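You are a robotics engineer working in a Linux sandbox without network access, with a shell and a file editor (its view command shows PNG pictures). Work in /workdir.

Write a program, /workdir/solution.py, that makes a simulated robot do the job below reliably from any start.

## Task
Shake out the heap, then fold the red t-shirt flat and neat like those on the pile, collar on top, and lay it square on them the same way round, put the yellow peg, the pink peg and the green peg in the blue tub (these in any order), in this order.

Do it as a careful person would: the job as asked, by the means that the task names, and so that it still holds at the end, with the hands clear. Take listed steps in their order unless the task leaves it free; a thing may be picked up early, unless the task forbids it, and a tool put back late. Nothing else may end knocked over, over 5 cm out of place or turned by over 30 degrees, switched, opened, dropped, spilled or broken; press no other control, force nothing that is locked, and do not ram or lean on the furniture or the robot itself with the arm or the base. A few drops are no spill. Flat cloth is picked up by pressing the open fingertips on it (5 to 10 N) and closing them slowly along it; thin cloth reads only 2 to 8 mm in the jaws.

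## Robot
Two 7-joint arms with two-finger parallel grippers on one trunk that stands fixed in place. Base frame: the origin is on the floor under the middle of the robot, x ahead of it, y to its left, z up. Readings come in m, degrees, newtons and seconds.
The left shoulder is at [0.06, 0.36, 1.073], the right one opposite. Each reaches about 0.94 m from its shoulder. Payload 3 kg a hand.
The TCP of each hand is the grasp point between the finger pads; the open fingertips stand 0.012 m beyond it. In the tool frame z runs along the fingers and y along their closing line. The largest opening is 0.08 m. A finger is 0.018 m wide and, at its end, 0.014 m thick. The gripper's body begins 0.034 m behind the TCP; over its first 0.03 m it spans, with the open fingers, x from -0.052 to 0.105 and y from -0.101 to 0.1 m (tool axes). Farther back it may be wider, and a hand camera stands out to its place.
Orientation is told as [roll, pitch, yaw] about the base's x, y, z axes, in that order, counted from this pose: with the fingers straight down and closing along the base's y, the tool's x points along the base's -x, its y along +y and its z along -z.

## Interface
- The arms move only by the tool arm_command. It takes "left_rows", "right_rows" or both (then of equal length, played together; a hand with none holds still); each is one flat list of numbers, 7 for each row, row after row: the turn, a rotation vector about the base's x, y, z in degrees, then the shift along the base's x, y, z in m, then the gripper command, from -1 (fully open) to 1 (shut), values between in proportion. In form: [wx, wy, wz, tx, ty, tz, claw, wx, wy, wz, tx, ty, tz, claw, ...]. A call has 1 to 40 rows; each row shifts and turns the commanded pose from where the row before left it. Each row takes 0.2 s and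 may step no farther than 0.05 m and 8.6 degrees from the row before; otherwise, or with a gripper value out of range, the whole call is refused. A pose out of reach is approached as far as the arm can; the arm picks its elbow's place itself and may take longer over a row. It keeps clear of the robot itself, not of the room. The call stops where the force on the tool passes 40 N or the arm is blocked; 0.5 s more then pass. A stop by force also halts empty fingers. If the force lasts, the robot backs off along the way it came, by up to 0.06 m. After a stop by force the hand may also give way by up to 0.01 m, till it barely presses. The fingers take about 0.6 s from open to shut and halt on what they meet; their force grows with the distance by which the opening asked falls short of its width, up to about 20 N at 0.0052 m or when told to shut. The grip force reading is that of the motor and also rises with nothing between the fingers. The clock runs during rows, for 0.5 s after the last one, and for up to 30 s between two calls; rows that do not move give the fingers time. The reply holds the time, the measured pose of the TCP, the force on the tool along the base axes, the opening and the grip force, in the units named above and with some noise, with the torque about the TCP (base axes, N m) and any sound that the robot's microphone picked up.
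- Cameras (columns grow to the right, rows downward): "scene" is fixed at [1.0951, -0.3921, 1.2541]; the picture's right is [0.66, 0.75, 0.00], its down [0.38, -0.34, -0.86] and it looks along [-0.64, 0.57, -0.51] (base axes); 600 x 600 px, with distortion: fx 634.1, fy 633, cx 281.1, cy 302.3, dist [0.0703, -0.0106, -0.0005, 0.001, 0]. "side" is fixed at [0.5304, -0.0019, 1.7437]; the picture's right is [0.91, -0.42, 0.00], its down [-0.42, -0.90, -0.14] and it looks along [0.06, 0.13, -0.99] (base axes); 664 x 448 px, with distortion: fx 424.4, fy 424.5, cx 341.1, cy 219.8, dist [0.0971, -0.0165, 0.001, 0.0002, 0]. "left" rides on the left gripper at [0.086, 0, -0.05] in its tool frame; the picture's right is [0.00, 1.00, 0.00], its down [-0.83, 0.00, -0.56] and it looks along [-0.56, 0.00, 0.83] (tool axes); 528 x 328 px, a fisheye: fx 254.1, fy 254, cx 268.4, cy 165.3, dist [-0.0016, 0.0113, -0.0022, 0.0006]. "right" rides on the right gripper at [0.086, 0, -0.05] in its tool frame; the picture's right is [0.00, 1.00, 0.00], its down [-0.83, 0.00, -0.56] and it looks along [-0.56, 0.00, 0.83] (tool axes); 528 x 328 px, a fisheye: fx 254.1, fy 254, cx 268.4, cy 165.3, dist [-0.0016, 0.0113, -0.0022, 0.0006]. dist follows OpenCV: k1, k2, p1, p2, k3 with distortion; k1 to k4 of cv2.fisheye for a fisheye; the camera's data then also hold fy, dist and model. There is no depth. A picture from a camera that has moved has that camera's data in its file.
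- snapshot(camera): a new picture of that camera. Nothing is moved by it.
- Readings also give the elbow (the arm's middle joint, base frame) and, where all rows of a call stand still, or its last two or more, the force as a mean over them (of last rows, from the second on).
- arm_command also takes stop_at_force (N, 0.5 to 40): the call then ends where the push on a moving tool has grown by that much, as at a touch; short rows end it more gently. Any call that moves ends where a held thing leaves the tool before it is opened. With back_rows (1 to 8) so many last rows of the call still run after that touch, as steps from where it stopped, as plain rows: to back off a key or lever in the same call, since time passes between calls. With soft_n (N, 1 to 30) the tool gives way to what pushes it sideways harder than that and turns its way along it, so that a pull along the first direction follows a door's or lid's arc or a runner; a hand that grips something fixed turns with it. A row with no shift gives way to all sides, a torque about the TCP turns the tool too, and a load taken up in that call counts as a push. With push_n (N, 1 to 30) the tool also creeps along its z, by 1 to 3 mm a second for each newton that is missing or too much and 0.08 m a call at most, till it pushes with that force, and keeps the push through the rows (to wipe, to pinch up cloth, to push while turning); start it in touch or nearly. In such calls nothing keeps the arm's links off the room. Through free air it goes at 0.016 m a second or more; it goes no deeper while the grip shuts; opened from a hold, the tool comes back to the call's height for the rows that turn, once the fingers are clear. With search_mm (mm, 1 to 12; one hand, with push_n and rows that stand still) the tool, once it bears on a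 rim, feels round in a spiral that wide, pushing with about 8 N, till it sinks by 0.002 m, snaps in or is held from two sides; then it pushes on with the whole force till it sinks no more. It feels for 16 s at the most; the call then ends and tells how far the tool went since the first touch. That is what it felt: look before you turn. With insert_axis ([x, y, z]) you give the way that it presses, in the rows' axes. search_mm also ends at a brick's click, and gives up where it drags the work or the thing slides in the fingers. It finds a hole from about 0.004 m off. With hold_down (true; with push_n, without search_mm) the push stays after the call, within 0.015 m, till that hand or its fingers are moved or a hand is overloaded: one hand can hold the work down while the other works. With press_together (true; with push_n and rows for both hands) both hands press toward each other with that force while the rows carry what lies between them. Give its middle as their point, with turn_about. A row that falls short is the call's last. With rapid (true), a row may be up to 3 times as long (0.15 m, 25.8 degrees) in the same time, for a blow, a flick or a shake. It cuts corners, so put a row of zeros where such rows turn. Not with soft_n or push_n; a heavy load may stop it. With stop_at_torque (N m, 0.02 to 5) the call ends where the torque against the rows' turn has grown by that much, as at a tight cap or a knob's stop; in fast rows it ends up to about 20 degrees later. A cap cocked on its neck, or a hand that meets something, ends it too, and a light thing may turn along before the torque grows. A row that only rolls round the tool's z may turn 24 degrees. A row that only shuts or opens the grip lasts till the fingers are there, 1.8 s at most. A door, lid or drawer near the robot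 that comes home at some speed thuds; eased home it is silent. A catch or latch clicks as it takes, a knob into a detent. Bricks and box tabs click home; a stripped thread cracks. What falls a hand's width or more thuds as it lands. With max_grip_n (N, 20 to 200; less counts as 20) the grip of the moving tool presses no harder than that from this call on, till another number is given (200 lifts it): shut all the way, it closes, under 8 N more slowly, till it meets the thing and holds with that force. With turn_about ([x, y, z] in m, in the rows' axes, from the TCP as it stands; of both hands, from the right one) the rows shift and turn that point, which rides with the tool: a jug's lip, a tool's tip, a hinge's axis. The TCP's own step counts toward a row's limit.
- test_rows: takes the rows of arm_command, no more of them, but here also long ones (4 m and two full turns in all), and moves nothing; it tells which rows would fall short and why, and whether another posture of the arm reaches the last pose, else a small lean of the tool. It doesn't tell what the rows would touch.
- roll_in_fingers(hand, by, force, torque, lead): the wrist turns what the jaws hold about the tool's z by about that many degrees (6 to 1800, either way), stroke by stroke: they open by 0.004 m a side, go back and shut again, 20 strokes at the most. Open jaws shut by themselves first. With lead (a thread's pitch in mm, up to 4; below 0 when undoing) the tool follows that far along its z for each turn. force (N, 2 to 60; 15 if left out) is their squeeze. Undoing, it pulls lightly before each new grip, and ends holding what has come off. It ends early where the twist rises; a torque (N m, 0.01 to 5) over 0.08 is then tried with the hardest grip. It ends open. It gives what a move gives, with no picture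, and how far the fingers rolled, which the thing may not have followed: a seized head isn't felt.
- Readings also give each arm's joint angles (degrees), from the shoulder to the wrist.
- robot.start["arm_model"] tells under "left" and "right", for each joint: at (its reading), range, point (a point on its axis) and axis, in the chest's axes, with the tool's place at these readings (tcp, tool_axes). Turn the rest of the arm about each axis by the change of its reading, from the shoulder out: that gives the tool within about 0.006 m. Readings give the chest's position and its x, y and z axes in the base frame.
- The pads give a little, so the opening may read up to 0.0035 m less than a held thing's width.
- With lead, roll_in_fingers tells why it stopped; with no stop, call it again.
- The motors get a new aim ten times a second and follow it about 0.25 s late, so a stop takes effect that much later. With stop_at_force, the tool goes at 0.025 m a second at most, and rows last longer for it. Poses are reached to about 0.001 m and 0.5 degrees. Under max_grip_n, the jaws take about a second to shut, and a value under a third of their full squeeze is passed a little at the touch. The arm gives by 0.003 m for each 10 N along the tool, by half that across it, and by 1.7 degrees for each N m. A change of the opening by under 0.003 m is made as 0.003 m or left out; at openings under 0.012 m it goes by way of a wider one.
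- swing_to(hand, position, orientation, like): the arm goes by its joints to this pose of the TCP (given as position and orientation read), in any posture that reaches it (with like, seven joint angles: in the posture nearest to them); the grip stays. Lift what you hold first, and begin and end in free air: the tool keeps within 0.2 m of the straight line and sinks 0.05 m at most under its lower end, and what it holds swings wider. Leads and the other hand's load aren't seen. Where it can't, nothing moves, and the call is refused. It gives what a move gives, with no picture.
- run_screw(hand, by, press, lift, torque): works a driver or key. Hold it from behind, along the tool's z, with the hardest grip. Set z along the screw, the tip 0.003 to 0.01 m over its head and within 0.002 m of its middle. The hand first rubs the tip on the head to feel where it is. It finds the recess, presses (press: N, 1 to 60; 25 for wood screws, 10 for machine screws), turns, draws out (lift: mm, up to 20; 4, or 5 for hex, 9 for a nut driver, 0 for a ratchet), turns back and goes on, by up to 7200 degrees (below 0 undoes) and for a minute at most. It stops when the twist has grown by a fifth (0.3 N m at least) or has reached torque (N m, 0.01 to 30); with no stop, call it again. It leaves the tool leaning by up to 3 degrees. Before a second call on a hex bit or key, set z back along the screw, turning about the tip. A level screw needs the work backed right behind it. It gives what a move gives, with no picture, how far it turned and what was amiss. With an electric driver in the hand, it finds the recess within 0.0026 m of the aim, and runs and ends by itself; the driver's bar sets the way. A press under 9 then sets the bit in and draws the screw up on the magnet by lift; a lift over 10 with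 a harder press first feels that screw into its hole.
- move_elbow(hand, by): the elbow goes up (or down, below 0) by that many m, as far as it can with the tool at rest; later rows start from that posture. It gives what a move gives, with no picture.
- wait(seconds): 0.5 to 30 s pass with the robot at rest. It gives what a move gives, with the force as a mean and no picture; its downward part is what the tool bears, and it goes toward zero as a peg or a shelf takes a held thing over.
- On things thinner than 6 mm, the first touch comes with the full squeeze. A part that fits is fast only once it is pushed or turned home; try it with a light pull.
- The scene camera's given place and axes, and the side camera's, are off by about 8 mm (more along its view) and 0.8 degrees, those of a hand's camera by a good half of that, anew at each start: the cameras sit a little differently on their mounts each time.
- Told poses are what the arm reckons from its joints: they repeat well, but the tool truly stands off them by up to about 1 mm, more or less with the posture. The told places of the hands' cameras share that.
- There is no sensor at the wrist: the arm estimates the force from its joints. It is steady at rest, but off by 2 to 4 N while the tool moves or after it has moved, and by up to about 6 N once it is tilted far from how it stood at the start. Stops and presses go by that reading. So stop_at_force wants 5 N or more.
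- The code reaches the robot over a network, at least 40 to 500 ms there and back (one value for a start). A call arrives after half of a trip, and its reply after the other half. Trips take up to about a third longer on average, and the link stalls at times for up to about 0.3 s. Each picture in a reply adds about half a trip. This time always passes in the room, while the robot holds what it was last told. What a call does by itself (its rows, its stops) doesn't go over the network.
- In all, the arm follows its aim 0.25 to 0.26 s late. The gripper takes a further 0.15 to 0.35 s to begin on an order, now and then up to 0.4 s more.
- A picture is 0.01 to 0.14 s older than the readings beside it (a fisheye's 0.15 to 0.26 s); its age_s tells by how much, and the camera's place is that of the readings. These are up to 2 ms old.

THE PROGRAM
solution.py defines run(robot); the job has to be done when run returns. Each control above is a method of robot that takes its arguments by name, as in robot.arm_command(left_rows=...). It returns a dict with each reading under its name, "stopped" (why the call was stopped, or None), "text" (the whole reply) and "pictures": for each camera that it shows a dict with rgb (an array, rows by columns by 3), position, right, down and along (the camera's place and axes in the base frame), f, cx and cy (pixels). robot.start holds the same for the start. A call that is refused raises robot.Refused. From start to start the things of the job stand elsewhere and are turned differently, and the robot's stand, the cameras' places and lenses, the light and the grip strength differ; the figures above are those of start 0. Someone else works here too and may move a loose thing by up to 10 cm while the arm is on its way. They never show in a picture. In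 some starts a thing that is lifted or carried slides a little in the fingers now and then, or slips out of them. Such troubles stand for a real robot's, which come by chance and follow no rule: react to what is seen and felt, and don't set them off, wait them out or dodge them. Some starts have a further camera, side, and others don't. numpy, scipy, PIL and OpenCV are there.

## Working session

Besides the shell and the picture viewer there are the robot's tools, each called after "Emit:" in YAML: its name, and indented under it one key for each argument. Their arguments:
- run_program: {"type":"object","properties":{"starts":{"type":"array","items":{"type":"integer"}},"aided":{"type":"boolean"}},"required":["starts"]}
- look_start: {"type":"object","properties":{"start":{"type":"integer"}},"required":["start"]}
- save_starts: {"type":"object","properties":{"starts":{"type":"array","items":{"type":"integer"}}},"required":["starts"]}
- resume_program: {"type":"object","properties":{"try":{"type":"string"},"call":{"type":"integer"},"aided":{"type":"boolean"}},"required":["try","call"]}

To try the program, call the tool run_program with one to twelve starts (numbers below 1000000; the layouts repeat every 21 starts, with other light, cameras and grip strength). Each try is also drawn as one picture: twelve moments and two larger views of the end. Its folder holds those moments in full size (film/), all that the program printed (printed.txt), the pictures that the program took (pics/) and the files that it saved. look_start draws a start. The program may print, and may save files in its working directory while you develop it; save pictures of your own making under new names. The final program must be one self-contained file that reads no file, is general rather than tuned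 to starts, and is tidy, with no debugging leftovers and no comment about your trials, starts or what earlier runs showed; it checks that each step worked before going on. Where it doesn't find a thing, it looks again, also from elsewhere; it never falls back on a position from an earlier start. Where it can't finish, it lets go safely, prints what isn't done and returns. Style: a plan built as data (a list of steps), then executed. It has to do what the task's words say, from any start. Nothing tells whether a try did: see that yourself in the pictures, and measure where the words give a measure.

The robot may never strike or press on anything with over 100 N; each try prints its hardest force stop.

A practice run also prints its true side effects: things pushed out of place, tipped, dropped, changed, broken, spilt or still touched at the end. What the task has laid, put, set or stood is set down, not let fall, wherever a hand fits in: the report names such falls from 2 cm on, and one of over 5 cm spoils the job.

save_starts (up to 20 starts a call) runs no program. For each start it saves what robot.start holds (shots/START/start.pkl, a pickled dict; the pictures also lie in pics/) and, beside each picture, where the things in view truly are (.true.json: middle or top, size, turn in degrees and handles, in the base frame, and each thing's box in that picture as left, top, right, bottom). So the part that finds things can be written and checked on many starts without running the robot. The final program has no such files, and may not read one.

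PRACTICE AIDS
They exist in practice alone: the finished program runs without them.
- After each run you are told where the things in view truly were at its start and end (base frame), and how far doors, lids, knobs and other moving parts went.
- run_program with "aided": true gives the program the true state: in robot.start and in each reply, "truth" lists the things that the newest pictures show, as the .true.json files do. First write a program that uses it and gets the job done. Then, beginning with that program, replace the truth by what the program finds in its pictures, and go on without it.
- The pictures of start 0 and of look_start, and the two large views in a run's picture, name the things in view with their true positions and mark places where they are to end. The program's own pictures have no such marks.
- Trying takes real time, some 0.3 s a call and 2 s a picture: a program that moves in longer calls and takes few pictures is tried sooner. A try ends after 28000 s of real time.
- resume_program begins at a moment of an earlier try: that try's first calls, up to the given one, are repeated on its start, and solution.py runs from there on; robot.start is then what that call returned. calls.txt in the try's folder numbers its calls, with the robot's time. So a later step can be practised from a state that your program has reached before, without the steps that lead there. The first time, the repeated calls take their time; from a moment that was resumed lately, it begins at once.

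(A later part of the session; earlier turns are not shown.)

```bash
cd /workdir && cat src/c_view.py src/d_pattern.py
```

```text
# -------------------------------------------------------------------- vision

CELL = 0.002
MAP_X = np.arange(0.30, 1.20, CELL)
MAP_Y = np.arange(-0.80, 0.80, CELL)
MAP_XY = np.stack(np.meshgrid(MAP_X, MAP_Y, indexing="ij"), axis=-1)
# Colours as (hue from, hue to, least strength) in the plane of log(R/G), log(B/G),
# counted from the table's own colour.
COLOURS = {"red": (-23, 11, 0.30), "pink": (12, 55, 0.35), "yellow": (-100, -58, 0.45),
           "green": (-165, -112, 0.18), "blue": (100, 160, 0.35)}


def cell_of(xy):
    """Column and row of a place in a map."""
    return ((np.asarray(xy)[..., :2] - (MAP_X[0], MAP_Y[0])) / CELL)[..., ::-1]


def place_of(cell):
    return np.asarray(cell)[..., ::-1] * CELL + (MAP_X[0], MAP_Y[0])


def sample(grid, xy):
    cell = cell_of(xy)
    return ndimage.map_coordinates(grid.astype(np.float32, copy=False), [cell[..., 1], cell[..., 0]],
                                   order=1, mode="nearest")


def disc(radius):
    size = 2 * int(round(radius / CELL)) + 1
    return cv2.getStructuringElement(cv2.MORPH_ELLIPSE, (size, size))


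def opened(mask, radius):
    return cv2.morphologyEx(mask.astype(np.uint8), cv2.MORPH_OPEN, disc(radius)) > 0


def closed(mask, radius):
    return cv2.morphologyEx(mask.astype(np.uint8), cv2.MORPH_CLOSE, disc(radius)) > 0


def grown(mask, radius):
    return cv2.dilate(mask.astype(np.uint8), disc(radius)) > 0


def largest(mask):
    labels, count = ndimage.label(mask)
    return labels == np.bincount(labels[mask]).argmax() if count else mask


def area(mask):
    return mask.sum() * CELL ** 2


def pieces(mask):
    labels, count = ndimage.label(mask)
    return [labels == k + 1 for k in range(count)]


def middle(mask):
    return MAP_XY[mask].mean(axis=0)


def outline(mask):
    contours, _ = cv2.findContours(mask.astype(np.uint8), cv2.RETR_EXTERNAL, cv2.CHAIN_APPROX_NONE)
    return place_of(max(contours, key=len)[:, 0])


def rectangle(mask, near):
    """Middle, heading (within 45 degrees of near) and size of the least rectangle round a mask."""
    centre, size, angle = cv2.minAreaRect(outline(mask).astype(np.float32) * 1000)
    if abs(wrap(angle - near, period=180)) > 45:
        size, angle = size[::-1], angle + 90
    return np.array(centre) / 1000, wrap(angle, near, 180), np.array(size) / 1000


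def long_axis(mask):
    return heading(np.linalg.eigh(np.cov(MAP_XY[mask].T))[1][:, 1])


def rim_points(at, size):
    """Points all round the rectangles of this size at these places (x, y, heading)."""
    own = np.array([p for k in np.linspace(-0.5, 0.5, 7) for p in ((k, -0.5), (k, 0.5), (-0.5, k), (0.5, k))]) * size
    at = np.asarray(at)[..., None, :]
    return at[..., :2] + own[:, :1] * towards(at[..., 2]) + own[:, 1:] * towards(at[..., 2] + 90)


def polygon(points):
    """The map of the least convex shape round these points."""
    mask = np.zeros(MAP_XY.shape[:2], np.uint8)
    return cv2.fillConvexPoly(mask, cv2.convexHull(np.round(cell_of(points)).astype(np.int32)), 1) > 0


class View:
    """One picture, with its camera in the table's frame and its pixels sorted by colour."""

    def __init__(self, picture, frame, hidden_by=()):
        back = turn(-frame)
        self.picture = picture
        self.position = back @ picture["position"]
        self.axes = back @ np.column_stack([picture[k] for k in ("right", "down", "along")])
        self.fisheye = picture.get("model") == "fisheye"
        self.rgb = cv2.GaussianBlur(picture["rgb"].astype(np.float32), (0, 0), 0.7)
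        log = np.log(self.rgb + 8)
        chroma = log[..., [0, 2]] - log[..., [1]]
        self.clear = self._clear_pixels(hidden_by)
        greyish = self.clear & (np.abs(chroma - (-0.05, -0.04)).max(axis=2) < 0.1) & (self.rgb[..., 1] > 60)
        greenest = greyish & (chroma[..., 0] <= np.percentile(chroma[greyish, 0], 50)) if greyish.any() else greyish
        self.chroma = chroma - (np.median(chroma[greenest], axis=0) if greenest.any() else 0.0)
        self.brightness = self.rgb[..., 0] / (np.percentile(self.rgb[greenest, 0], 90) if greenest.any() else 255.0)
        self.hue = np.degrees(np.arctan2(self.chroma[..., 1], self.chroma[..., 0]))
        self.strength = np.linalg.norm(self.chroma, axis=2)

    def _clear_pixels(self, balls):
        """The pixels that show neither a hand camera's own fingers nor the other arm."""
        rows, columns = self.rgb.shape[:2]
        clear = np.ones((rows, columns), np.uint8)
        if self.fisheye:
            v, u = np.mgrid[:rows, :columns]
            across = (u - self.picture["cx"]) / self.picture["f"]
            down = (v - self.picture["cy"]) / self.picture["f"]
            clear[(np.hypot(across, down) > 1.05) | (down > 0.52) | ((down > 0.21) & (np.abs(across) > 0.33))] = 0
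        for *centre, radius in balls:
            ray = np.array(centre) - self.position
            if ray @ self.axes[:, 2] > 0.02 and np.linalg.norm(ray) > radius * 1.2:
                a = unit(np.cross(ray, (0.1, 0.2, 1.0)))
                b = unit(np.cross(ray, a))
                rim = [centre + 1.15 * radius * (a * np.cos(t) + b * np.sin(t)) for t in np.arange(0, 6.28, 0.4)]
                cv2.fillConvexPoly(clear, np.clip(self.pixel(rim), -5000, 5000).astype(np.int32), 0)
        return clear > 0

    def pixel(self, points):
        x, y, z = np.moveaxis((np.asarray(points) - self.position) @ self.axes, -1, 0)
        k = self.picture.get("dist", np.zeros(5))
        if self.fisheye:
            r = np.hypot(x, y) + 1e-9
            t = np.arctan2(r, z)
            scale = t * np.polyval([k[3], k[2], k[1], k[0], 1.0], np.minimum(t, 1.5) ** 2) / r
        else:
            z = np.maximum(z, 1e-3)
            r2 = np.minimum((x * x + y * y) / (z * z), 2.0)
            scale = (1 + k[0] * r2 + k[1] * r2 * r2) / z
        return np.stack([self.picture["cx"] + self.picture["f"] * x * scale,
                         self.picture["cy"] + self.picture.get("fy", self.picture["f"]) * y * scale], axis=-1)

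    def colour(self, name):
        low, high, least = COLOURS[name]
        return (self.hue > low) & (self.hue < high) & (self.strength > least) & self.clear

    def redness(self, low, high):
        """The pixels that are redder than the table by so much: pale things, too, stand out by this."""
        red = cv2.GaussianBlur(self.chroma[..., 0], (0, 0), 1.5)
        return (red > low) & (red < high) & self.clear

    def from_above(self, z, *images):
        """The images as maps of the level z."""
        uv = self.pixel(np.dstack([MAP_XY, np.full(MAP_XY.shape[:2], z)])).astype(np.float32)
        maps = [cv2.remap(image.astype(np.float32), uv, None, cv2.INTER_LINEAR) for image in images]
        return [m > 0.5 if image.dtype == bool else m for m, image in zip(maps, images)]


def common_part(views, z, pixels):
    """The map of what some view shows as pixels(view) at the level z, and no view shows otherwise."""
    some, denied = np.zeros((2, *MAP_XY.shape[:2]), bool)
    for view in views:
        shown, clear = view.from_above(z, pixels(view), view.clear)
        some |= shown
        denied |= clear & ~shown
    return some & ~denied


def footprint(views, low, high, pixels):
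    """The map of a thing with upright sides between two levels."""
    return common_part(views, low, pixels) & common_part(views, high, pixels)


def near_edge(views, z):
    """Heading and distance of the straight line that has the table beyond it and none before it."""
    off, on = (sum(view.from_above(z, view.redness(*limits))[0].astype(np.float32) for view in views)
               for limits in ((0.05, 9.0), (-0.05, 0.05)))
    distances, along = np.arange(0.3, 0.8, CELL), np.arange(-0.6, 0.6, 0.01)

    def best(angle):
        xy = distances[:, None, None] * towards(angle) + along[:, None] * towards(angle + 90)
        before, beyond = (sample(np.pad(grid[1:-1, 1:-1], 1), xy) for grid in (off, on))
        score = sum((np.roll(before, k, axis=0) * np.roll(beyond, -k, axis=0)).sum(axis=1) for k in (1, 2, 3, 5))
        return score[5:-5].max(), angle, distances[5 + score[5:-5].argmax()]

    rough = max(best(angle) for angle in range(-60, 61, 2))[1]
    score, angle, distance = max(best(rough + more) for more in np.arange(-1.5, 1.6, 0.25))
    if score < 60:
        raise Trouble("the table's edge is not to be seen")
    return angle, distance


def pale_pixels(view):
    """What is white or beige, and so redder or much brighter than the table."""
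    pale = view.redness(0.065, 0.25) | (view.brightness > 1.2) & view.clear
    return ndimage.binary_opening(pale & ~ndimage.binary_dilation(view.strength > 0.3, iterations=5))


def shirt_pixels(view):
    """The red cloth with its print."""
    red = ndimage.binary_opening(view.colour("red"))
    warm = (view.hue > -100) & (view.hue < 0) & (view.strength > 0.6) & view.clear
    return ndimage.binary_fill_holes(ndimage.binary_propagation(red, mask=red | warm))


def shirt_map(views, z):
    return largest(opened(common_part(views, z, shirt_pixels), 0.004))


# ------------------------------------------------------------ shirt's pattern

LENGTH, HALF_WIDTH = 0.42, 0.156
# The corners of one half of the flat shirt: (down from the collar, out from the middle).
CORNERS = ((0.016, 0.025), (0.0, 0.05), (0.043, 0.145), (0.111, 0.251), (0.189, 0.203), (0.184, 0.163), (LENGTH, HALF_WIDTH))
# Stretches of that outline: (down from, down to, out from, out to).
PARTS = {"shoulder": (0.0, 0.05, -0.07, 0.15), "sleeve": (0.0, 0.2, 0.04, 0.26), "hem": (0.31, LENGTH, 0.02, 0.17)}


def pattern_outline(step=0.012):
    """Points round the flat shirt, and the outward normal at each."""
    half = np.array(CORNERS)
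    corners = np.vstack([half, half[::-1] * (1, -1)])
    points, normals = [], []
    for a, b in zip(corners, np.roll(corners, -1, axis=0)):
        count = max(2, int(round(np.linalg.norm(b - a) / step)))
        points += [a + (b - a) * (k + 0.5) / count for k in range(count)]
        normals += [unit((a[1] - b[1], b[0] - a[0]))] * count
    return np.array(points), np.array(normals)


PATTERN, PATTERN_NORMALS = pattern_outline()


def signed_distance(mask):
    inside, outside = (cv2.distanceTransform(m.astype(np.uint8), cv2.DIST_L2, 5) for m in (mask, ~mask))
    return (outside - inside) * CELL


class Lie:
    """The pattern with its collar at origin and its hem to the heading down, laid over the cloth's outline."""

    def __init__(self, distance, origin, down):
        self.distance, self.origin, self.down = distance, np.asarray(origin), down

    @classmethod
    def of(cls, mask, about=0, within=180):
        """The lie, with down near a heading, in which most of the two outlines agree."""
        distance, whole = signed_distance(mask), np.ones(len(PATTERN), bool)
        lies = [cls(distance, *guess).fitted(whole) for guess in cls.guesses(mask, range(about - within, about + within, 4))]
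        return max(lies, key=lambda lie: lie.agreement(whole))

    @staticmethod
    def guesses(mask, headings, count=6, bin_size=0.006):
        """The origins and headings for which most pairs of outline points vote."""
        edge = outline(mask)[::2]
        facing = heading(np.roll(edge, -2, axis=0) - np.roll(edge, 2, axis=0))
        facing += 90 if sample(mask, edge + 0.005 * towards(facing + 90)).mean() < 0.5 else -90
        found = []
        for down in headings:
            i, k = np.nonzero(np.abs(wrap(facing[:, None] - heading(PATTERN_NORMALS) - down)) < 14)
            cells = np.round((edge[i] - PATTERN[k] @ turn(down)[:2, :2].T) / bin_size).astype(int)
            low = cells.min(axis=0)
            votes = np.zeros(np.ptp(cells, axis=0) + 1, np.float32)
            np.add.at(votes, tuple((cells - low).T), 1)
            votes = cv2.blur(votes, (3, 3))
            found.append((votes.max(), (np.unravel_index(votes.argmax(), votes.shape) + low) * bin_size, down))
        guesses = []
        for _, origin, down in sorted(found, key=lambda f: -f[0]):
            if all(abs(wrap(down - other)) > 10 for _, other in guesses):
                guesses.append((origin, down))
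        return guesses[:count]

    def place(self, down, out):
        return self.origin + np.stack([down, out], axis=-1) @ turn(self.down)[:2, :2].T

    def agreement(self, chosen, tolerance=0.008):
        """The share of the chosen points of the pattern that lie on the cloth's outline."""
        inner, outer = (sample(self.distance, self.place(*(PATTERN[chosen] + step * PATTERN_NORMALS[chosen]).T))
                        for step in (-0.005, 0.005))
        return np.mean(np.exp(-((inner + outer) / 2 / tolerance) ** 2) * np.clip((outer - inner) / 0.008, 0, 1))

    def fitted(self, chosen, shift=(0.0, 0.0)):
        """The lie near this one in which the chosen points agree best; the search begins so far off."""
        pivot = PATTERN[chosen].mean(axis=0)
        there = self.place(*pivot)

        def moved(by):
            return Lie(self.distance, there + by[:2] - turn(self.down + by[2])[:2, :2] @ pivot, self.down + by[2])

        simplex = np.append(shift, 0.0) + np.vstack([np.zeros(3), np.diag([0.01, 0.01, 4.0])])
        return moved(optimize.minimize(lambda by: 60 * by[:2] @ by[:2] - moved(by).agreement(chosen), simplex[0],
                                       method="Nelder-Mead", options={"initial_simplex": simplex, "maxfev": 100}).x)

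    def part(self, name, side):
        """The lie of one part of the shirt on this side of its middle, or None if that part is not smooth."""
        top, bottom, inner, outer = PARTS[name]
        down, out = PATTERN[:, 0], PATTERN[:, 1] * side
        chosen = (down > top - 1e-6) & (down < bottom + 1e-6) & (out > inner) & (out < outer)
        lie = max((self.fitted(chosen, shift) for shift in ((0, 0), (0.025, 0), (-0.025, 0), (0, 0.025), (0, -0.025))),
                  key=lambda lie: lie.agreement(chosen))
        note('  PART', name, side, round(lie.agreement(chosen), 2), lie.origin, round(lie.down), 'of', self.origin, round(self.down))  #dev
        return lie if lie.agreement(chosen) > 0.65 and abs(lie.down - self.down) < 20 else None
```

```bash
cd /workdir && cat src/e_station.py
```

```text
# ------------------------------------------------------------------- station

EDGE_ROUNDING = 0.007            # the flat top begins this far behind the edge that is seen
USUAL_TABLE_TOP = 0.74           # good enough to look by, until the top has been felt
BASKET_HEIGHT, TUB_HEIGHT, PILE_HEIGHT, STACK_HEIGHT = 0.09, 0.05, 0.042, 0.075
TUB_SIZE, PILE_SIZE = np.array([0.14, 0.12]), np.array([0.229, 0.189])


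class Station:
    """The robot at its table: what it has seen there, and how it keeps clear of it."""

    def __init__(self, robot):
        self.robot, self.arms = robot, Arms(robot)
        self.top = USUAL_TABLE_TOP
        self.edge = None
        self.lane = None             # right and left bound of the free stretch round the heap
        self.things = {}             # name: (map, height)
        self.heights = np.zeros(MAP_XY.shape[:2], np.float32)
        self.views = []              # those of the last look,
        self.shirt = None            # and the map of the shirt in them
        self.holds = {}              # hand: its yaw when the cloth that it holds runs along y to the other hand
        self.pile = self.home = None  # where the pile is, and where it belongs
        self.under_shirt = None      # the pile's place less the shirt's, once that lies on it

    @property
    def mid(self):
        return float(np.mean(self.lane))

    # -- looking

    def view(self, camera):
        picture = self.robot.snapshot(camera=camera)["pictures"][camera]
        in_the_way = [self.arms.balls(h, self.arms.pose(h)) for h in HANDS if h != camera]
        return View(picture, self.arms.frame, np.vstack(in_the_way))

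    def lookout(self, hand):
        return self.arms.leaning(hand, (self.edge + 0.16, self.mid + 0.2 * SIDE[hand]), self.top + 0.43, -90 * SIDE[hand])

    def aside(self, hand):
        return pose((self.edge + 0.03, self.mid + 0.36 * SIDE[hand]), self.top + 0.38, -60 * SIDE[hand])

    def look(self, hands=HANDS):
        """Look at the lane from its sides."""
        self.arms.move({h: self.lookout(h) for h in hands}, speed=0.24, gaps=dict.fromkeys(hands, FULL_GAP), rest=1)
        self.views = [self.view(h) for h in hands]
        self.shirt = shirt_map(self.views, self.top + 0.006)
        dump('look', self, self.shirt)  #dev

    def look_over(self, hand, xy, yaw, height=0.36):
        """Look down on a place with one hand."""
        p = self.arms.leaning(hand, np.asarray(xy) - 0.3 * height * towards(yaw), self.top + height, yaw)
        self.arms.move({hand: p}, rest=1)
        self.views = [self.view(hand)]
        dump('over', self)  #dev
        return self.views

    # -- keeping clear

    def chart(self, name, mask, height):
        self.things[name] = mask, height
        self.heights = self.heights_without(None)

    def unchart(self, name):
        self.things.pop(name, None)
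        self.heights = self.heights_without(None)

    def heights_without(self, left_out):
        return np.max([grown(m, 0.012) * np.float32(h) for name, (m, h) in self.things.items() if name != left_out], axis=0)

    def free(self, xy):
        """Whether these places are on the bare table."""
        return (sample(self.heights, xy) == 0) & (np.asarray(xy)[..., 0] > self.edge + 0.012)

    def clears(self, p, heights=None):
        """Whether the hand's body is above the table and the things on it at these poses."""
        under = p[..., None, :3] + UNDERSIDE @ np.swapaxes(tool_axes(p), -1, -2)
        return (under[..., 2] > self.top + sample(self.heights if heights is None else heights, under) + 0.004).all(axis=-1)

    def leaves_room(self, hand, p, room=0.01):
        return self.arms.room_between({hand: p, OTHER[hand]: self.arms.pose(OTHER[hand])}) > room

    def grasp_poses(self, hand, xy, z, axis, slack=0):
        """Poses, best first with their costs, that close across the axis give or take slack degrees."""
        off, flip, pitch, roll = np.array(list(itertools.product(
            range(-slack, slack + 1, 15), (0, 180), (0, -10, 10, -18, 18, -24, -30), (0, 4, -4, 8, -8, 13, -13)))).T
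        yaw = self.arms.unwound(hand, xy, axis + off + flip)
        poses = pose(np.broadcast_to(xy, (len(yaw), 2)), z, yaw, towards(yaw) * pitch[:, None] + towards(yaw + 90) * roll[:, None])
        costs = abs(off) / 45 + abs(pitch) / 20 + abs(roll) / 7 + abs(yaw + 60 * SIDE[hand]) / 120
        best = {}
        for i in sorted(np.flatnonzero(self.arms.reaches(hand, poses) & self.clears(poses)), key=costs.__getitem__):
            best.setdefault(yaw[i], (costs[i], poses[i]))
        return list(best.values())

    # -- survey

    def find_table(self):
        arms = self.arms
        arms.frame = 0.0
        arms.move({h: pose((0.42, 0.22 * SIDE[h]), self.top + 0.46, 0.0) for h in HANDS},
                  gaps=dict.fromkeys(HANDS, FULL_GAP), rest=1)
        self.views = [self.view(h) for h in HANDS]
        dump('first', self)  #dev
        arms.frame, edge = near_edge(self.views, self.top)
        self.edge = edge + EDGE_ROUNDING
        heap = shirt_map([View(view.picture, arms.frame) for view in self.views], self.top + 0.02)
        if area(heap) < 0.005:
            heap = shirt_map([self.view("scene")], self.top + 0.03)
        if area(heap) < 0.005:
            raise Trouble("the red t-shirt is not to be seen")
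        self.lane = middle(heap)[1] + np.array([-0.3, 0.3])
        note('TABLE', arms.frame, self.edge, self.lane)  #dev

    def find_lane(self):
        """Chart what stands to either side of the shirt, as the hand above that side sees its top."""
        self.arms.move({h: pose((self.edge + 0.03, self.mid + 0.27 * SIDE[h]), self.top + 0.44, 0.0) for h in HANDS},
                       gaps=dict.fromkeys(HANDS, FULL_GAP), rest=1)
        self.views = [self.view(h) for h in HANDS]
        self.shirt = shirt_map(self.views, self.top + 0.006)
        if area(self.shirt) < 0.005:
            raise Trouble("the red t-shirt is not to be seen")
        self.chart_sides(*self.views)
        dump('lane', self, self.shirt)  #dev
        note('LANE', self.lane, self.lane[1] - self.lane[0])  #dev

    def chart_sides(self, left, right):
        on_table = (MAP_XY[..., 0] > self.edge + 0.02) & (MAP_XY[..., 0] < self.edge + 0.5)
        pale = common_part([right], self.top + BASKET_HEIGHT, pale_pixels)
        low = common_part([left], self.top + 0.045, lambda view: view.colour("green") | view.colour("blue"))
        found = {"basket": (ndimage.binary_fill_holes(closed(pale & on_table, 0.02)), BASKET_HEIGHT, 0.03),
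                 "low things": (closed(low & on_table, 0.006), TUB_HEIGHT, 0.015)}
        covered = grown(self.shirt, 0.03) & (self.heights > 0)
        self.things = {name: (mask & covered, height) for name, (mask, height) in self.things.items()}
        for name, (mask, height, least) in found.items():
            self.chart(name, opened(mask, least) | self.things.get(name, [False])[0], height)
        taken = MAP_Y[np.any([mask[MAP_X < self.edge + 0.36] for mask, _ in self.things.values()], axis=(0, 1))]
        self.lane = np.array([taken[taken < self.mid].max(initial=self.mid - 0.3),
                              taken[taken > self.mid].min(initial=self.mid + 0.3)])

    def feel_top(self):
        arms = self.arms
        places = MAP_XY[~grown(self.shirt | (self.heights > 0), 0.11) & (MAP_XY[..., 0] > self.edge + 0.03)]
        xy = places[np.linalg.norm(places - (self.edge, self.mid - 0.1), axis=1).argmin()]
        p = arms.leaning("right", xy, self.top + TIP + 0.025, 90.0)
        arms.move({"right": [shifted(p, dz=0.12), p]}, gaps={"right": 0.02})
        if arms.feel("right", shifted(p, dz=-0.06), speed=0.009) < 0.003:
            raise Trouble("the table's top was not felt")
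        self.top = arms.pose("right")[2] - TIP
        note('TOP', self.top)  #dev
        arms.move({"right": shifted(p, dz=0.12)})


def survey(station):
    station.find_table()
    station.find_lane()
    station.feel_top()
```

```bash
cd /workdir && cat src/f_cloth.py
```

```text
# -------------------------------------------------------------- holding cloth

LEAST_CLOTH = 0.001              # the jaws read more than this while they hold cloth
CLAMP_SPAN = 0.095               # between the hands when both pinch the same fold


def holds_cloth(station, hand):
    return station.arms.gap[hand] == 0 and station.arms.opening(hand) > LEAST_CLOTH


def check_holds(station, hands):
    for hand in hands:
        if not holds_cloth(station, hand):
            raise Trouble(f"the {hand} hand has no cloth")


def pinch(station, poses, gap, push=7):
    """Press the open fingertips on the cloth and close them along it."""
    arms = station.arms
    arms.move({h: [shifted(p, dz=0.12), shifted(p, dz=0.03), shifted(p, dz=0.012)] for h, p in poses.items()},
              speed=(0.24, 0.2, 0.06), gaps=dict.fromkeys(poses, gap))
    arms.move(poses, speed=0.012, stop_at_force=6)
    if arms.jaws(dict.fromkeys(poses, 0.0), wait_rows=4, push_n=push):
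        arms.jaws(dict.fromkeys(poses, 0.0))
    check_holds(station, poses)


def pinch_ends(station, grasps, gap):
    """Pinch at each hand's pose; the heading beside it is that in which the cloth runs from there."""
    pinch(station, {h: p for h, (p, _) in grasps.items()}, gap)
    for hand, (p, inward) in grasps.items():
        station.holds[hand] = station.arms.yaw_within_range(
            hand, (station.edge + 0.15, station.mid + 0.1 * SIDE[hand]), p[3] - inward - 90 * SIDE[hand])


def cloth_grasps(station, hand, xy, axis, gap, slack=0):
    """The poses, best first, that pinch across the axis with both fingertips on the bare table's cloth."""
    return [p for _, p in station.grasp_poses(hand, xy, station.top + TIP, axis, slack)
            if station.free(xy + np.outer((-1, 1), towards(p[3] + 90)) * gap / 2).all()]


def take(station, hand, score, gap=0.06):
    """Pinch the shirt at the end that scores highest of those that the hand can get at."""
    usable = largest(station.shirt & station.free(MAP_XY))
    ends = outline(usable) if usable.any() else []
    while len(ends):
        end = ends[score(ends).argmax()]
        inward = heading(middle(usable & (np.linalg.norm(MAP_XY - end, axis=2) < 0.05)) - end)
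        for p in cloth_grasps(station, hand, end + 0.02 * towards(inward), inward, gap, slack=90):
            if station.leaves_room(hand, p):
                note('TAKE', hand, p, inward)  #dev
                return pinch_ends(station, {hand: (p, inward)}, gap)
        ends = ends[np.linalg.norm(ends - end, axis=1) > 0.03]
    raise Trouble(f"the {hand} hand can't get at the shirt")


def release(station, hands):
    arms = station.arms
    arms.jaws({h: max(arms.gap[h], 0.04) for h in hands})
    arms.move({h: shifted(arms.pose(h), dz=0.1 * (arms.pose(h)[2] < station.top + 0.25)) for h in hands}, speed=0.15)


def holding(station, hand, xy, height, facing=0.0):
    """The pose in which a hand holds its end of the cloth over this place, clear of what stands there."""
    arms = station.arms
    yaw = arms.yaw_within_range(hand, xy, station.holds[hand] + facing)
    height = max(height, sample(station.heights, [xy])[0] + 0.03)
    for rise, tilt in itertools.product((0.0, 0.015, 0.03, 0.06), (0, 10, 20, 30)):
        p = arms.leaning(hand, xy, station.top + height + rise, yaw,
                         least=np.clip(50 * (height - 0.2), 0, 25), besides=-tilt * towards(yaw))
        if station.clears(p):
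            break
    return p


def abreast(station, centre, width, height, facing=0.0):
    """Both hands with the cloth between them, on a line at right angles to the heading facing."""
    return {h: holding(station, h, centre + towards(facing + 90 * SIDE[h]) * width / 2, height, facing) for h in HANDS}


def astride(station, centre, facing, height, roll=0.0, most_lean=70.0):
    """Both hands close together on one fold, splayed so that the arms have room; None if they can't be."""
    arms, options = station.arms, {h: [] for h in HANDS}
    for hand, splay in itertools.product(HANDS, range(4, 27, 2)):
        outward = towards(facing + 90 * SIDE[hand])
        p = arms.leaning(hand, centre + outward * CLAMP_SPAN / 2, station.top + height, facing - 90 * SIDE[hand],
                         least=roll, besides=-outward * splay, out=facing)
        lean = p[4:] @ towards(facing)
        if lean < most_lean + 0.1 and arms.reaches(hand, p) and station.clears(p):
            options[hand].append(((splay - 16) ** 2 / 20 + lean / 2, p))
    best, least = None, np.inf
    for (cost, left), (more, right) in sorted(itertools.product(*options.values()), key=lambda o: o[0][0] + o[1][0]):
        if cost + more < least:
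            room = arms.room_between({"left": left, "right": right})
            if room > -0.003 and cost + more + 300 * max(0.008 - room, 0) < least:
                best, least = {"left": left, "right": right}, cost + more + 300 * max(0.008 - room, 0)
    return best


def carry(station, pairs, speed):
    """Move both hands, which hold the cloth, through these pairs of poses."""
    if None in pairs:
        raise Trouble("the hands can't go there together")
    station.arms.move({h: [pair[h] for pair in pairs] for h in HANDS}, speed=speed)
    check_holds(station, HANDS)


def hang(station, drop, slack):
    """Lift the cloth, which then hangs down by drop, draw it taut and shake it; returns the hands' distance."""
    arms, centre, height = station.arms, np.array([station.edge + 0.12, station.mid]), drop + 0.13
    width = np.linalg.norm(arms.pose("left")[:3] - arms.pose("right")[:3]) - 0.02
    carry(station, [{h: shifted(arms.pose(h), dz=0.08) for h in HANDS}, abreast(station, centre, width, height)], 0.2)
    arms.move({h: shifted(arms.pose(h), dy=SIDE[h] * (0.62 - width) / 2) for h in HANDS}, speed=0.025, stop_at_force=5)
    width = arms.pose("left")[1] - arms.pose("right")[1] - slack
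    carry(station, [abreast(station, centre, width, height)], 0.1)
    arms.shake(HANDS, strokes=2, depth=0.085)
    note('HANG', width, _spy[0].own())  #dev
    return width


def let_go(station):
    """Lay down whatever the hands hold, and lift them clear."""
    arms = station.arms
    holders = [h for h in HANDS if holds_cloth(station, h)]
    for hand in set(HANDS) - set(holders):
        release(station, [hand])
        arms.move({hand: station.aside(hand)})
    if holders:
        way = (station.edge + 0.15, station.mid, station.top + 0.11) - np.mean([arms.pose(h)[:3] for h in holders], axis=0)
        try:
            if way[2] < 0:
                arms.move({h: [shifted(arms.pose(h), *way[:2]), shifted(arms.pose(h), *way)] for h in holders}, speed=0.15)
        finally:
            release(station, holders)


# ------------------------------------------------------ shaking out, spreading

def print_on(station):
    """The map of the print on the shirt's chest, as far as it shows."""
    return common_part(station.views, station.top + 0.01, lambda view: view.colour("yellow")) & station.shirt


def trail(station, hand):
    """Shake the shirt from one hand and draw it out over the table; the other hand takes its far end."""
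    arms, other = station.arms, OTHER[hand]

    def over(x, y, height):
        return holding(station, hand, (station.edge + x, station.mid + SIDE[hand] * y), height)

    arms.move({hand: [shifted(arms.pose(hand), dz=0.12), over(0.14, -0.1, 0.62)], other: [station.aside(other)] * 2})
    check_holds(station, [hand])
    arms.shake([hand])
    arms.move({hand: [over(0.14, -0.13, 0.52), over(0.12, 0.2, 0.18), over(0.11, 0.27, 0.16)]}, speed=0.2)
    check_holds(station, [hand])
    station.look([other])
    take(station, other, lambda ends: -SIDE[hand] * ends[:, 1])


def put_down(station, hand):
    low = holding(station, hand, (station.edge + 0.12, station.mid + SIDE[hand] * 0.17), 0.06)
    if station.leaves_room(hand, low):
        station.arms.move({hand: low})
    release(station, [hand])


def lay_across(station, free):
    """Lay the shirt down from the two ends held; the hand named lets go and looks."""
    width = hang(station, 0.33, slack=0.03)
    y = station.mid + SIDE[free] * np.clip(np.ptp(station.lane) / 2 - 0.045 - (width - 0.06) / 2, -0.05, 0.02)
    carry(station, [abreast(station, np.array([station.edge + x, y]), width - less, height) for x, height, less in
                    ((-0.02, 0.32, 0.0), (0.04, 0.24, 0.0), (0.24, 0.12, 0.02), (0.27, 0.08, 0.06))], 0.16)
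    release(station, [free])
    station.look([free])


def hem_hand(lie):
    return "left" if towards(lie.down)[1] > 0 else "right"


def neat_shoulder(station):
    """How the shirt lies and the side whose shoulder and sleeve are flat, if it lies across the lane; or None."""
    if area(station.shirt) < 0.06:
        return None
    lie = Lie(station.shirt)
    side = max((1, -1), key=lambda s: lie.shows(s, 0.2) - lie.place(0.1, s * 0.2)[0])
    note('LIE', lie.pose, side, lie.shows(side, 0.2))  #dev
    return (lie, side) if lie.shows(side, 0.2) >= 0.65 and abs(towards(lie.down)[1]) > 0.4 else None


def is_drawn_out(station):
    found = neat_shoulder(station)
    return found is not None and strip_place(station, OTHER[hem_hand(found[0])]) is not None


def shake_out(station):
    """Hang the shirt from one far end after another, till it lies drawn out from a cuff to a corner of the hem."""
    arms = station.arms
    clear_lane(station)
    ends, centre = outline(station.shirt), middle(station.shirt)

    def far_out(places):
        return np.linalg.norm(places - centre, axis=1) - 2 * np.maximum(places[:, 0] - station.edge - 0.28, 0)

    hand = nearest_hand(station, ends[far_out(ends).argmax()])
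    arms.move({OTHER[hand]: station.aside(OTHER[hand])})
    take(station, hand, far_out)
    trail(station, hand)
    put_down(station, hand)
    free = OTHER[hand]
    trail(station, free)
    for _ in range(4):
        lay_across(station, free)
        if is_drawn_out(station):
            return
        found = neat_shoulder(station)
        if found:
            # The collar has to be at the other end: the hand at the hem changes to the near cuff.
            release(station, [OTHER[free]])
            free, cuff = hem_hand(found[0]), found[0].corner("cuff", found[1])
            arms.move({OTHER[free]: station.aside(OTHER[free])})
            take(station, free, lambda places: -np.linalg.norm(places - cuff, axis=1))
            trail(station, free)
        else:
            held = arms.pose(OTHER[free])[:2]
            let_off = np.array([held[0], 2 * station.mid - held[1]])
            take(station, free, lambda places: np.linalg.norm(places - held, axis=1)
                 + 0.5 * np.linalg.norm(places - let_off, axis=1))
            free = OTHER[free]
    raise Trouble("the shirt does not hang open")


def spread(station):
    """Hang the shirt from the shoulder and hem of one side, and lay it across the lane with its chest up."""
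    arms = station.arms
    lie, side = neat_shoulder(station)
    at_hem, at_collar = hem_hand(lie), OTHER[hem_hand(lie)]
    hem, shoulder, centre = lie.corner("hem", side), lie.place(0.056, 0.138 * side), lie.place(0.2, 0.0)
    towards_robot = (area(print_on(station)) > 0.0003) == (lie.place(0.2, side)[0] < centre[0])
    for hand in HANDS:
        if holds_cloth(station, hand) and (hand != at_hem or np.linalg.norm(arms.pose(hand)[:2] - hem) > 0.18):
            release(station, [hand])
    if not holds_cloth(station, at_hem):
        take(station, at_hem, lambda ends: -np.linalg.norm(ends - hem - 0.1 * unit(hem - centre), axis=1))
    poses = [p for p in cloth_grasps(station, at_collar, shoulder, lie.down + 15 * side, 0.04, slack=30)
             if station.leaves_room(at_collar, p)]
    if not poses:
        raise Trouble("no hand gets at the shoulder")
    pinch_ends(station, {at_collar: (poses[0], lie.down)}, 0.04)
    width = hang(station, 0.39, slack=0.012)
    y = station.mid + 0.02 * SIDE[at_hem]
    carry(station, [abreast(station, np.array([station.edge + (x if towards_robot else 0.395 - x), y]), width, height)
                    for x, height in ((0.39, 0.45), (0.39, 0.38), (0.26, 0.25), (0.10, 0.08), (0.05, 0.03))], 0.16)
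    release(station, HANDS)
    station.look()


# ------------------------------------------------------------------- folding

PRINT_DOWN = 0.15                # the print's middle, under the collar
STRIP_WIDTH, STRIP_SKEW = 0.174, 25.0
TOP_HALF = 0.217                 # from the collar to the fold across the chest
# The hands' way as they lay a packet down: how far beyond its middle, and how high.
PACKET_WAY = ((0.125, 0.255), (0.125, 0.22), (0.015, 0.128), (-0.05, 0.06), (-0.08, 0.03))


def flat_side(station):
    """How the shirt lies and its smooth side, if it lies flat across the lane with its chest up; or None."""
    chest = print_on(station)
    if area(station.shirt) < 0.105 or area(chest) < 0.002:
        return None
    lie = Lie(station.shirt)
    side = max((1, -1), key=lambda s: lie.shows(s, LENGTH))
    note('FLAT', lie.pose, side, lie.shows(side, LENGTH), area(chest), middle(chest) - lie.place(PRINT_DOWN, 0.0))  #dev
    square = np.linalg.norm(middle(chest) - lie.place(PRINT_DOWN, 0.0)) < 0.025 and abs(towards(lie.down)[1]) > 0.9
    return (lie, side) if square and lie.shows(side, LENGTH) >= 0.6 else None


def strip_place(station, at_collar):
    """The middle of a skewed strip, with its collar at this hand, that both hands can pinch across; or None."""
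    spare = max(np.ptp(station.lane) / 2 - 0.225, 0.0)
    for dy in sorted(np.linspace(-spare, spare, 5), key=abs):
        centre = np.array([station.edge + 0.17, station.mid + dy])
        if astride(station, centre + (0.008, 0.0), (90 - STRIP_SKEW) * SIDE[at_collar], TIP + 0.006, most_lean=0):
            return centre
    return None


def fold_sides(station):
    """Lift the shirt along one fold line, so that this side falls under, and lay it down over the other."""
    lie, side = flat_side(station)
    at_hem, at_collar = hem_hand(lie), OTHER[hem_hand(lie)]
    line = np.array([lie.place(down, STRIP_WIDTH / 2 * side) for down in np.arange(-0.04, LENGTH + 0.04, 0.002)])
    line = line[sample(station.shirt, line) > 0.5]
    grasps = {}
    for hand, xy, inward in ((at_collar, line[9], lie.down), (at_hem, line[-9], lie.down + 180)):
        poses = cloth_grasps(station, hand, xy, inward, 0.045)
        if not poses:
            raise Trouble(f"the {hand} hand can't get at the fold line")
        grasps[hand] = poses[0], inward
    centre, facing = strip_place(station, at_collar), -STRIP_SKEW * SIDE[at_collar]
    if centre is None:
        raise Trouble("the collar lies at the wrong end")
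    pinch_ends(station, grasps, 0.045)
    width = hang(station, 0.34, slack=0.012)
    onward = towards(facing) * np.sign(lie.place(0.2, side)[0] - lie.place(0.2, 0.0)[0])
    crease, rest = centre - onward * (STRIP_WIDTH / 2 + 0.002), STRIP_WIDTH - 0.007
    way = ((0.18, 0.42), (0.16, 0.34), (0.0, rest + 0.015), (-0.03, rest + 0.01), (0.01, rest - 0.005),
           (rest / 2 - 0.01, rest / 2 + 0.02), (rest - 0.03, 0.045), (rest - 0.01, 0.03))
    carry(station, [abreast(station, crease + onward * d, width, height, facing) for d, height in way], [0.2] + [0.12] * 7)
    release(station, HANDS)
    station.look()


def folded_shape(station, level, collar_at_print):
    """Middle, heading of the collar and size of the shirt, if it fills a rectangle with the print in its middle line."""
    shirt, chest = shirt_map(station.views, station.top + level), print_on(station)
    if area(chest) < 0.0015 or area(shirt) < 0.02:
        return None
    centre, angle, size = rectangle(shirt, heading(middle(chest) - middle(shirt)) + 180 * (not collar_at_print))
    off_line = (middle(chest) - centre) @ towards(angle + 90)
    note('SHAPE', centre, angle, size, 'fill', area(shirt) / size.prod(), 'print', (middle(chest) - centre) @ towards(angle), off_line, area(chest))  #dev
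    return (centre, angle, size) if area(shirt) / size.prod() > 0.85 and abs(off_line) < 0.02 else None


def strip_shape(station):
    shape = folded_shape(station, 0.01, True)
    return shape if shape and (np.abs(shape[2] - (0.435, STRIP_WIDTH + 0.004)) < (0.035, 0.022)).all() else None


def packet_shape(station, level=0.0):
    shape = folded_shape(station, level + 0.018, False)
    return shape if shape and (np.abs(shape[2] - PILE_SIZE) < 0.025).all() else None


def packet_way(station, centre, facing, level=0.0):
    """The pairs of poses that lay a packet down with its middle here and its collar to the heading facing."""
    return [astride(station, centre + d * towards(facing), facing, level + height) for d, height in PACKET_WAY]


def lift_packet(station, fold, facing, level, gap, roll, goal):
    """Pinch the shirt with both hands across this place, lift it so that it hangs doubled, and bring it to a goal."""
    arms = station.arms
    poses = astride(station, fold, facing, level + TIP + 0.006, roll, most_lean=roll + 2.5)
    if poses is None:
        raise Trouble("both hands can't get at the fold")
    note('ASTRIDE', poses, arms.room_between(poses))  #dev
    arms.move({h: shifted(p, *(0.03 * towards(facing + 90 * SIDE[h]) - (0.04, 0.0)), 0.2) for h, p in poses.items()},
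              gaps=dict.fromkeys(HANDS, gap))
    pinch(station, poses, gap, push=11)
    clear = np.array([max(fold[0], station.edge + 0.16), fold[1]])
    turning = [astride(station, clear + (goal[0] - clear) * k ** 2, facing + (goal[1] - facing) * min(1.5 * k, 1), goal[2])
               for k in (0.0, 0.22, 0.44, 0.67)]
    carry(station, [{h: shifted(p, dz=0.1) for h, p in poses.items()}, *turning], 0.12)
    shot(station, 'hang')  #dev


def lay_packet(station, way):
    carry(station, way, [0.12] + [0.1] * (len(way) - 1))
    release(station, HANDS)


def fold_in_half(station):
    """Lift the strip across its middle, and lay it down at the near right with the collar half on top."""
    centre, collar, size = strip_shape(station)
    first = max(min(station.lane[1] - 0.125, 0.11) - 0.235, station.lane[0] + 0.115)
    for y in np.arange(first, station.mid + 0.01, 0.01):
        place = np.array([station.edge + 0.138, y])
        way = packet_way(station, place, 0.0)
        if None not in way:
            break
    else:
        raise Trouble("there is no room to lay it down")
    note('PACKET PLACE', place)  #dev
    lift_packet(station, centre + towards(collar) * (size[0] / 2 - TOP_HALF), collar, 0.0, 0.07, 0.0, (place + (0.1, 0.0), 0.0, 0.28))
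    lay_packet(station, way)
    station.look()
```

```bash
cd /workdir && cat src/g_pile.py
```

```text
# ---------------------------------------------------------------------- pile
# The pile stands beyond the right hand's reach, and a folded shirt keeps its shape only in two
# hands. So the pile is slid nearer to take the shirt, and then back to its place.
# A place of the pile is [x, y, heading of its collars].

PULL = 180                       # a slide's direction counts from that heading; this one is drawn by the top
LONGEST_SLIDE = {PULL: 0.16, 0: 0.14, 90: 0.34, -90: 0.34}
SLIDE_STEP = 0.015
MOST_BEND = 170.0                # degrees per metre of a push
GYRATION = (PILE_SIZE ** 2).sum() / 12
FINGER_SPAN = FULL_GAP + 0.014   # between the middles of the open fingertips
FARTHEST = 0.915                 # from its shoulder, a hand still lays a packet down


def pile_map(at):
    return polygon(rim_points(at, PILE_SIZE))


def bare_pile_in(station, views):
    """The place of the pile with nothing on it, or None."""
    mask = largest(opened(footprint(views, station.top + 0.028, station.top + 0.04, lambda view: view.colour("green")), 0.02))
    if not 0.7 < area(mask) / PILE_SIZE.prod() < 1.2:
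        return None
    centre, angle, _ = rectangle(mask, 0.0)
    return np.append(centre + 0.005 * towards(angle), angle)


def top_shirt_in(station, views):
    """The place of the red shirt on the pile, or None."""
    mask = shirt_map(views, station.top + PILE_HEIGHT + 0.018)
    if not 0.7 < area(mask) / PILE_SIZE.prod() < 1.4:
        return None
    centre, angle, _ = rectangle(mask, station.pile[2])
    return np.append(centre, angle)


def find_pile(station, near):
    """Look for the pile and chart it, with the tub and the pegs that show beside it."""
    arms, stacked = station.arms, station.under_shirt is not None
    arms.move({"right": station.aside("right")}, gaps={"right": FULL_GAP})
    finder = top_shirt_in if stacked else bare_pile_in
    station.pile = look_for(station, "left", lambda views: finder(station, views), "pile", near, yaw=0.0, height=0.38)
    if stacked:
        station.pile += station.under_shirt
    note('PILE', station.pile, truth('folded green t-shirt', station), truth('folded blue t-shirt', station))  #dev
    pile = pile_map(station.pile)
    station.chart("pile", pile, STACK_HEIGHT if stacked else PILE_HEIGHT)
    if tub_in(station, station.views) is not None:
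        pegs = [peg_in(station, station.views, colour) for colour in PEGS]
        station.unchart("low things")
        station.chart("pegs", np.any([np.zeros_like(pile), *(m for m in pegs if m is not None)], axis=0), PEG_HEIGHT)
    return station.pile


def hand_at_pile(station, hand, at, side, offset, lean, roll, flip):
    """The poses that slide the pile at these places: two fingertips against its side, or one on its near edge."""
    onward, across = towards(at[..., 2] + side), towards(at[..., 2] + side + 90)
    if side == PULL:
        xy = at[..., :2] + onward * (PILE_SIZE[0] / 2 - 0.025)
        yaw = station.arms.unwound(hand, xy, at[..., 2] - 90 + flip)
        return pose(xy, station.top + PILE_HEIGHT + TIP - 0.008, yaw, -12 * onward)
    sin, cos = np.sin(np.radians(lean)), np.cos(np.radians(lean))
    xy = at[..., :2] + across * offset - onward * (PILE_SIZE[int(side != 0)] / 2 + 0.009 + TIP * sin)
    z = station.top + 0.005 + TIP * cos + 0.009 * sin + 0.054 * np.sin(np.radians(roll))
    yaw = station.arms.unwound(hand, xy, at[..., 2] + side + flip)
    return pose(xy, z, yaw, onward * lean + across * roll * np.sign(-side or 1))


def grips_along(station, ways, side, bends, room, spare):
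    """Yields, best first, a hand, its poses along these ways of the pile, and for how many places they will do."""
    stacked, heights = station.under_shirt is not None, station.heights_without("pile")
    leans = {PULL: (0,), 0: (35, 25)}.get(side, (20, 25, 14) if stacked else (5, 13, 21))
    rolls, shifts = ((0, 6), (0, 0.018, 0.034)) if abs(side) == 90 else ((0,), (0, 0.02, -0.02)[:1 + 2 * (side == 0)])
    behind = ways[:, :1] - 0.022 * (side != PULL) * np.pad(towards(ways[:, :1, 2] + side), ((0, 0), (0, 0), (0, 1)))
    ways = np.concatenate([behind, ways], axis=1)
    for shift, lean, roll, hand, flip in itertools.product(shifts, leans, rolls, HANDS, (0, 180)):
        offset = shift * np.sign(side or 1) - GYRATION * np.radians(bends[:, None, None])
        poses = hand_at_pile(station, hand, ways, side, offset, lean, roll, flip)
        going, counts = np.arange(len(ways)), np.zeros(len(ways), int)
        for part in np.split(np.arange(ways.shape[1]), (1, 5, 11)):
            p = poses[going][:, part]
            if p.size:
                fingers = np.minimum(*(sample(room, p[..., :2] + towards(p[..., 3] + s) * FINGER_SPAN / 2) for s in (90, -90)))
                good = station.arms.reaches(hand, p, spare[going, None]) & station.clears(p, heights) & (fingers > 0.014)
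                counts[going] += good.cumprod(axis=1).sum(axis=1)
                going = going[good.all(axis=1)]
        yield hand, poses, counts - 1


def next_slide(station, sides, miss, count=300):
    """The first slide (side, hand, poses, place reached) of the series that best lessens miss(place); or None.

    The series grow as a tree: for each of the sides in turn, arcs start from the places reached so far.
    """
    rng = np.random.default_rng(0)
    room = signed_distance(np.any([mask for name, (mask, _) in station.things.items() if name != "pile"], axis=0))
    least_room = min(sample(room, rim_points(station.pile, PILE_SIZE)).min() - 0.003, 0.008)
    places, costs, firsts = station.pile[None], np.zeros(1), [None]
    for side in sides:
        order = costs.argsort()
        spread_out = order[np.unique(np.round(places[order] / (0.015, 0.015, 4)), axis=0, return_index=True)[1]]
        weights = np.exp(-(costs + miss(places))[spread_out] / 0.25)
        parents = rng.choice(spread_out, count, p=weights / weights.sum())
        parents[:count // 6] = 0
        bends = rng.uniform(-MOST_BEND, MOST_BEND, count) * rng.random(count) ** 0.5 * (side != PULL)
        lengths = np.arange(0, LONGEST_SLIDE[side], SLIDE_STEP)
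        turned = bends[:, None] * lengths
        chords = (lengths * np.sinc(turned / 360))[..., None] * towards(places[parents, 2:] + turned / 2 + side)
        ways = places[parents, None] + np.dstack([chords, turned])
        clear = (sample(room, rim_points(ways, PILE_SIZE)).min(axis=2) > least_room) & (np.abs(ways[..., 2]) < 33)
        counts = np.max([n for _, _, n in grips_along(station, ways, side, bends, room, 0.003 * (parents > 0))], axis=0)
        i, k = np.nonzero(clear.cumprod(axis=1) * (np.arange(len(lengths)) < counts[:, None]) * (lengths > 0))
        firsts += [firsts[parents[a]] or (side, ways[a:a + 1, :b + 1], bends[a:a + 1]) for a, b in zip(i, k)]
        costs = np.append(costs, costs[parents[i]] + 0.015 + 0.02 * lengths[k] + 0.0001 * np.abs(turned[i, k]))
        places = np.vstack([places, ways[i, k]])
    best = (costs + miss(places)).argmin()
    note('SERIES', len(places), places[best], costs[best], miss(places[best]))  #dev
    if firsts[best] is None:
        return None
    side, way, bend = firsts[best]
    return next((side, hand, poses[0], way[0, -1]) for hand, poses, n in grips_along(station, way, side, bend, room, np.zeros(1))
                if n[0] == way.shape[1])


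def slide(station, side, hand, poses, goal):
    arms = station.arms
    note('SLIDE', side, hand, poses[0], poses[-1], 'goal', goal)  #dev
    if not all(station.leaves_room(hand, shifted(p, dz=dz), 0.03) for p in poses[[0, -1]] for dz in (0.0, 0.15)):
        arms.move({OTHER[hand]: station.aside(OTHER[hand])})
    arms.move({hand: [shifted(poses[0], dx=-0.03, dz=0.16), shifted(poses[0], dz=0.08), shifted(poses[0], dz=0.002 * (side == PULL))]},
              speed=(0.22, 0.2, 0.1), gaps={hand: FULL_GAP})
    if side == PULL:
        arms.move({hand: arms.pose(hand)}, rest=6, push_n=10)
        arms.move({hand: arms.pose(hand) + poses[-1] - poses[0]}, speed=0.015, push_n=10)
        arms.move({hand: shifted(arms.pose(hand), dz=0.1)})
    else:
        back = shifted(poses[-1], *(-0.02 * towards(goal[2] + side)))
        arms.move({hand: [*poses[1:], back, shifted(back, dx=-0.02, dz=0.14)]}, speed=[0.05] * len(poses) + [0.15])
    find_pile(station, goal[:2])


def fetch_pile(station):
    """Slide the pile past the tub and nearer, till both hands can lay the packet on it."""
    arms = station.arms

    def out_of_reach(at):
        ends = {h: at[..., :2] + PACKET_WAY[0][0] * towards(at[..., 2]) + CLAMP_SPAN / 2 * towards(at[..., 2] + 90 * SIDE[h])
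                for h in HANDS}
        farthest = np.maximum(*(np.linalg.norm(ends[h] - arms.shoulder(h)[:2], axis=-1) for h in HANDS))
        return 3 * np.maximum(farthest - FARTHEST, 0) + 0.001 * np.abs(at[..., 2] + 10)

    station.chart("packet", opened(station.shirt, 0.01), 0.035)
    find_pile(station, (station.edge + 0.35, station.lane[1] + 0.12) if station.pile is None else station.pile[:2])
    if station.home is None:
        station.home = station.pile
    for _ in range(7):
        if None not in packet_way(station, station.pile[:2], station.pile[2], PILE_HEIGHT):
            station.unchart("packet")
            return station.look()
        found = next_slide(station, (PULL, -90, -90, PULL, -90, PULL), out_of_reach)
        if found is None:
            break
        slide(station, *found)
    raise Trouble("the pile can't be brought within reach")


def is_packet(station):
    """The packet's middle, heading and the level that it lies on, if it is whole; or None."""
    on_pile = station.pile is not None and station.shirt.any() and np.linalg.norm(middle(station.shirt) - station.pile[:2]) < 0.07
    shape = packet_shape(station, PILE_HEIGHT * on_pile)
    return (*shape, PILE_HEIGHT * on_pile) if shape and abs(wrap(shape[1])) < 35 else None


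def stack(station):
    """Lift the packet by its fold and lay it on the pile."""
    centre, collar, size, level = is_packet(station)
    at = station.pile
    way = packet_way(station, at[:2], at[2], PILE_HEIGHT)
    lift_packet(station, centre - towards(collar) * (size[0] / 2 - 0.018), collar, level, 0.05, 4.0,
                (at[:2] + 0.06 * towards(at[2]), at[2], PILE_HEIGHT + 0.27))
    lay_packet(station, way)
    station.arms.move({"right": station.aside("right")}, gaps={"right": FULL_GAP})
    station.shirt = shirt_map(station.look_over("left", at[:2], 0.0, 0.4), station.top + PILE_HEIGHT + 0.018)
    shot(station, 'stacked')  #dev
    note('STACKED', at, _spy[0].truth.get('small red t-shirt'), truth('folded green t-shirt', station))  #dev
    shape = packet_shape(station, PILE_HEIGHT)
    if shape is None:
        raise Trouble("the shirt has lost its shape")
    own = (outline(opened(station.shirt, 0.01)) - at[:2]) @ turn(at[2])[:2, :2]
    edges = np.array([own.max(axis=0), -own.min(axis=0)]) - PILE_SIZE / 2
    note('EDGES', edges.ravel())  #dev
    if np.abs(edges).max() > 0.023 or abs(wrap(shape[1] - at[2])) > 12:
        raise Trouble("the shirt does not lie square on the pile")
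    station.under_shirt = at - top_shirt_in(station, station.views)
    station.chart("pile", pile_map(at), STACK_HEIGHT)


def return_pile(station):
    """Slide the pile round the tub to where it stood."""
    home = station.home

    def from_home(at):
        off = np.abs(at[..., 2] - home[2])
        return 2 * np.linalg.norm(at[..., :2] - home[:2], axis=-1) + 0.0007 * off + 0.004 * np.maximum(off - 15, 0)

    for _ in range(7):
        found = from_home(station.pile) > 0.05 and next_slide(station, (0, 90, 0, 90, 90, 90), from_home)
        if not found:
            break
        slide(station, *found)
    if np.linalg.norm(station.pile[:2] - home[:2]) > 0.04 or abs(station.pile[2] - home[2]) > 26:
        raise Trouble("the pile is not back in its place")


def clear_lane(station):
    """Get the shirt off the pile and the pile home, if it has been fetched, and chart the lane."""
    arms = station.arms
    if station.pile is not None and np.linalg.norm(station.pile[:2] - station.home[:2]) > 0.04:
        near_pile = station.shirt & grown(pile_map(station.pile), 0.02)
        if area(near_pile) > 0.0005:
            places = MAP_XY[opened(station.shirt, 0.015)]
            xy = places[np.linalg.norm(places - middle(station.shirt) + (0.03, 0.02), axis=1).argmin()]
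            arms.move({"left": station.aside("left")})
            pinch_ends(station, {"right": (arms.leaning("right", xy, station.top + sample(station.heights, [xy])[0] + 0.025, 90.0), 90.0)}, 0.07)
            place = np.array([station.edge + 0.12, station.lane[0] + 0.13])
            arms.move({"right": [holding(station, "right", *way) for way in ((xy, 0.45), (place, 0.45), (place, 0.06))]}, speed=0.15)
            release(station, ["right"])
        find_pile(station, station.pile[:2])
        return_pile(station)
    station.find_lane()
```

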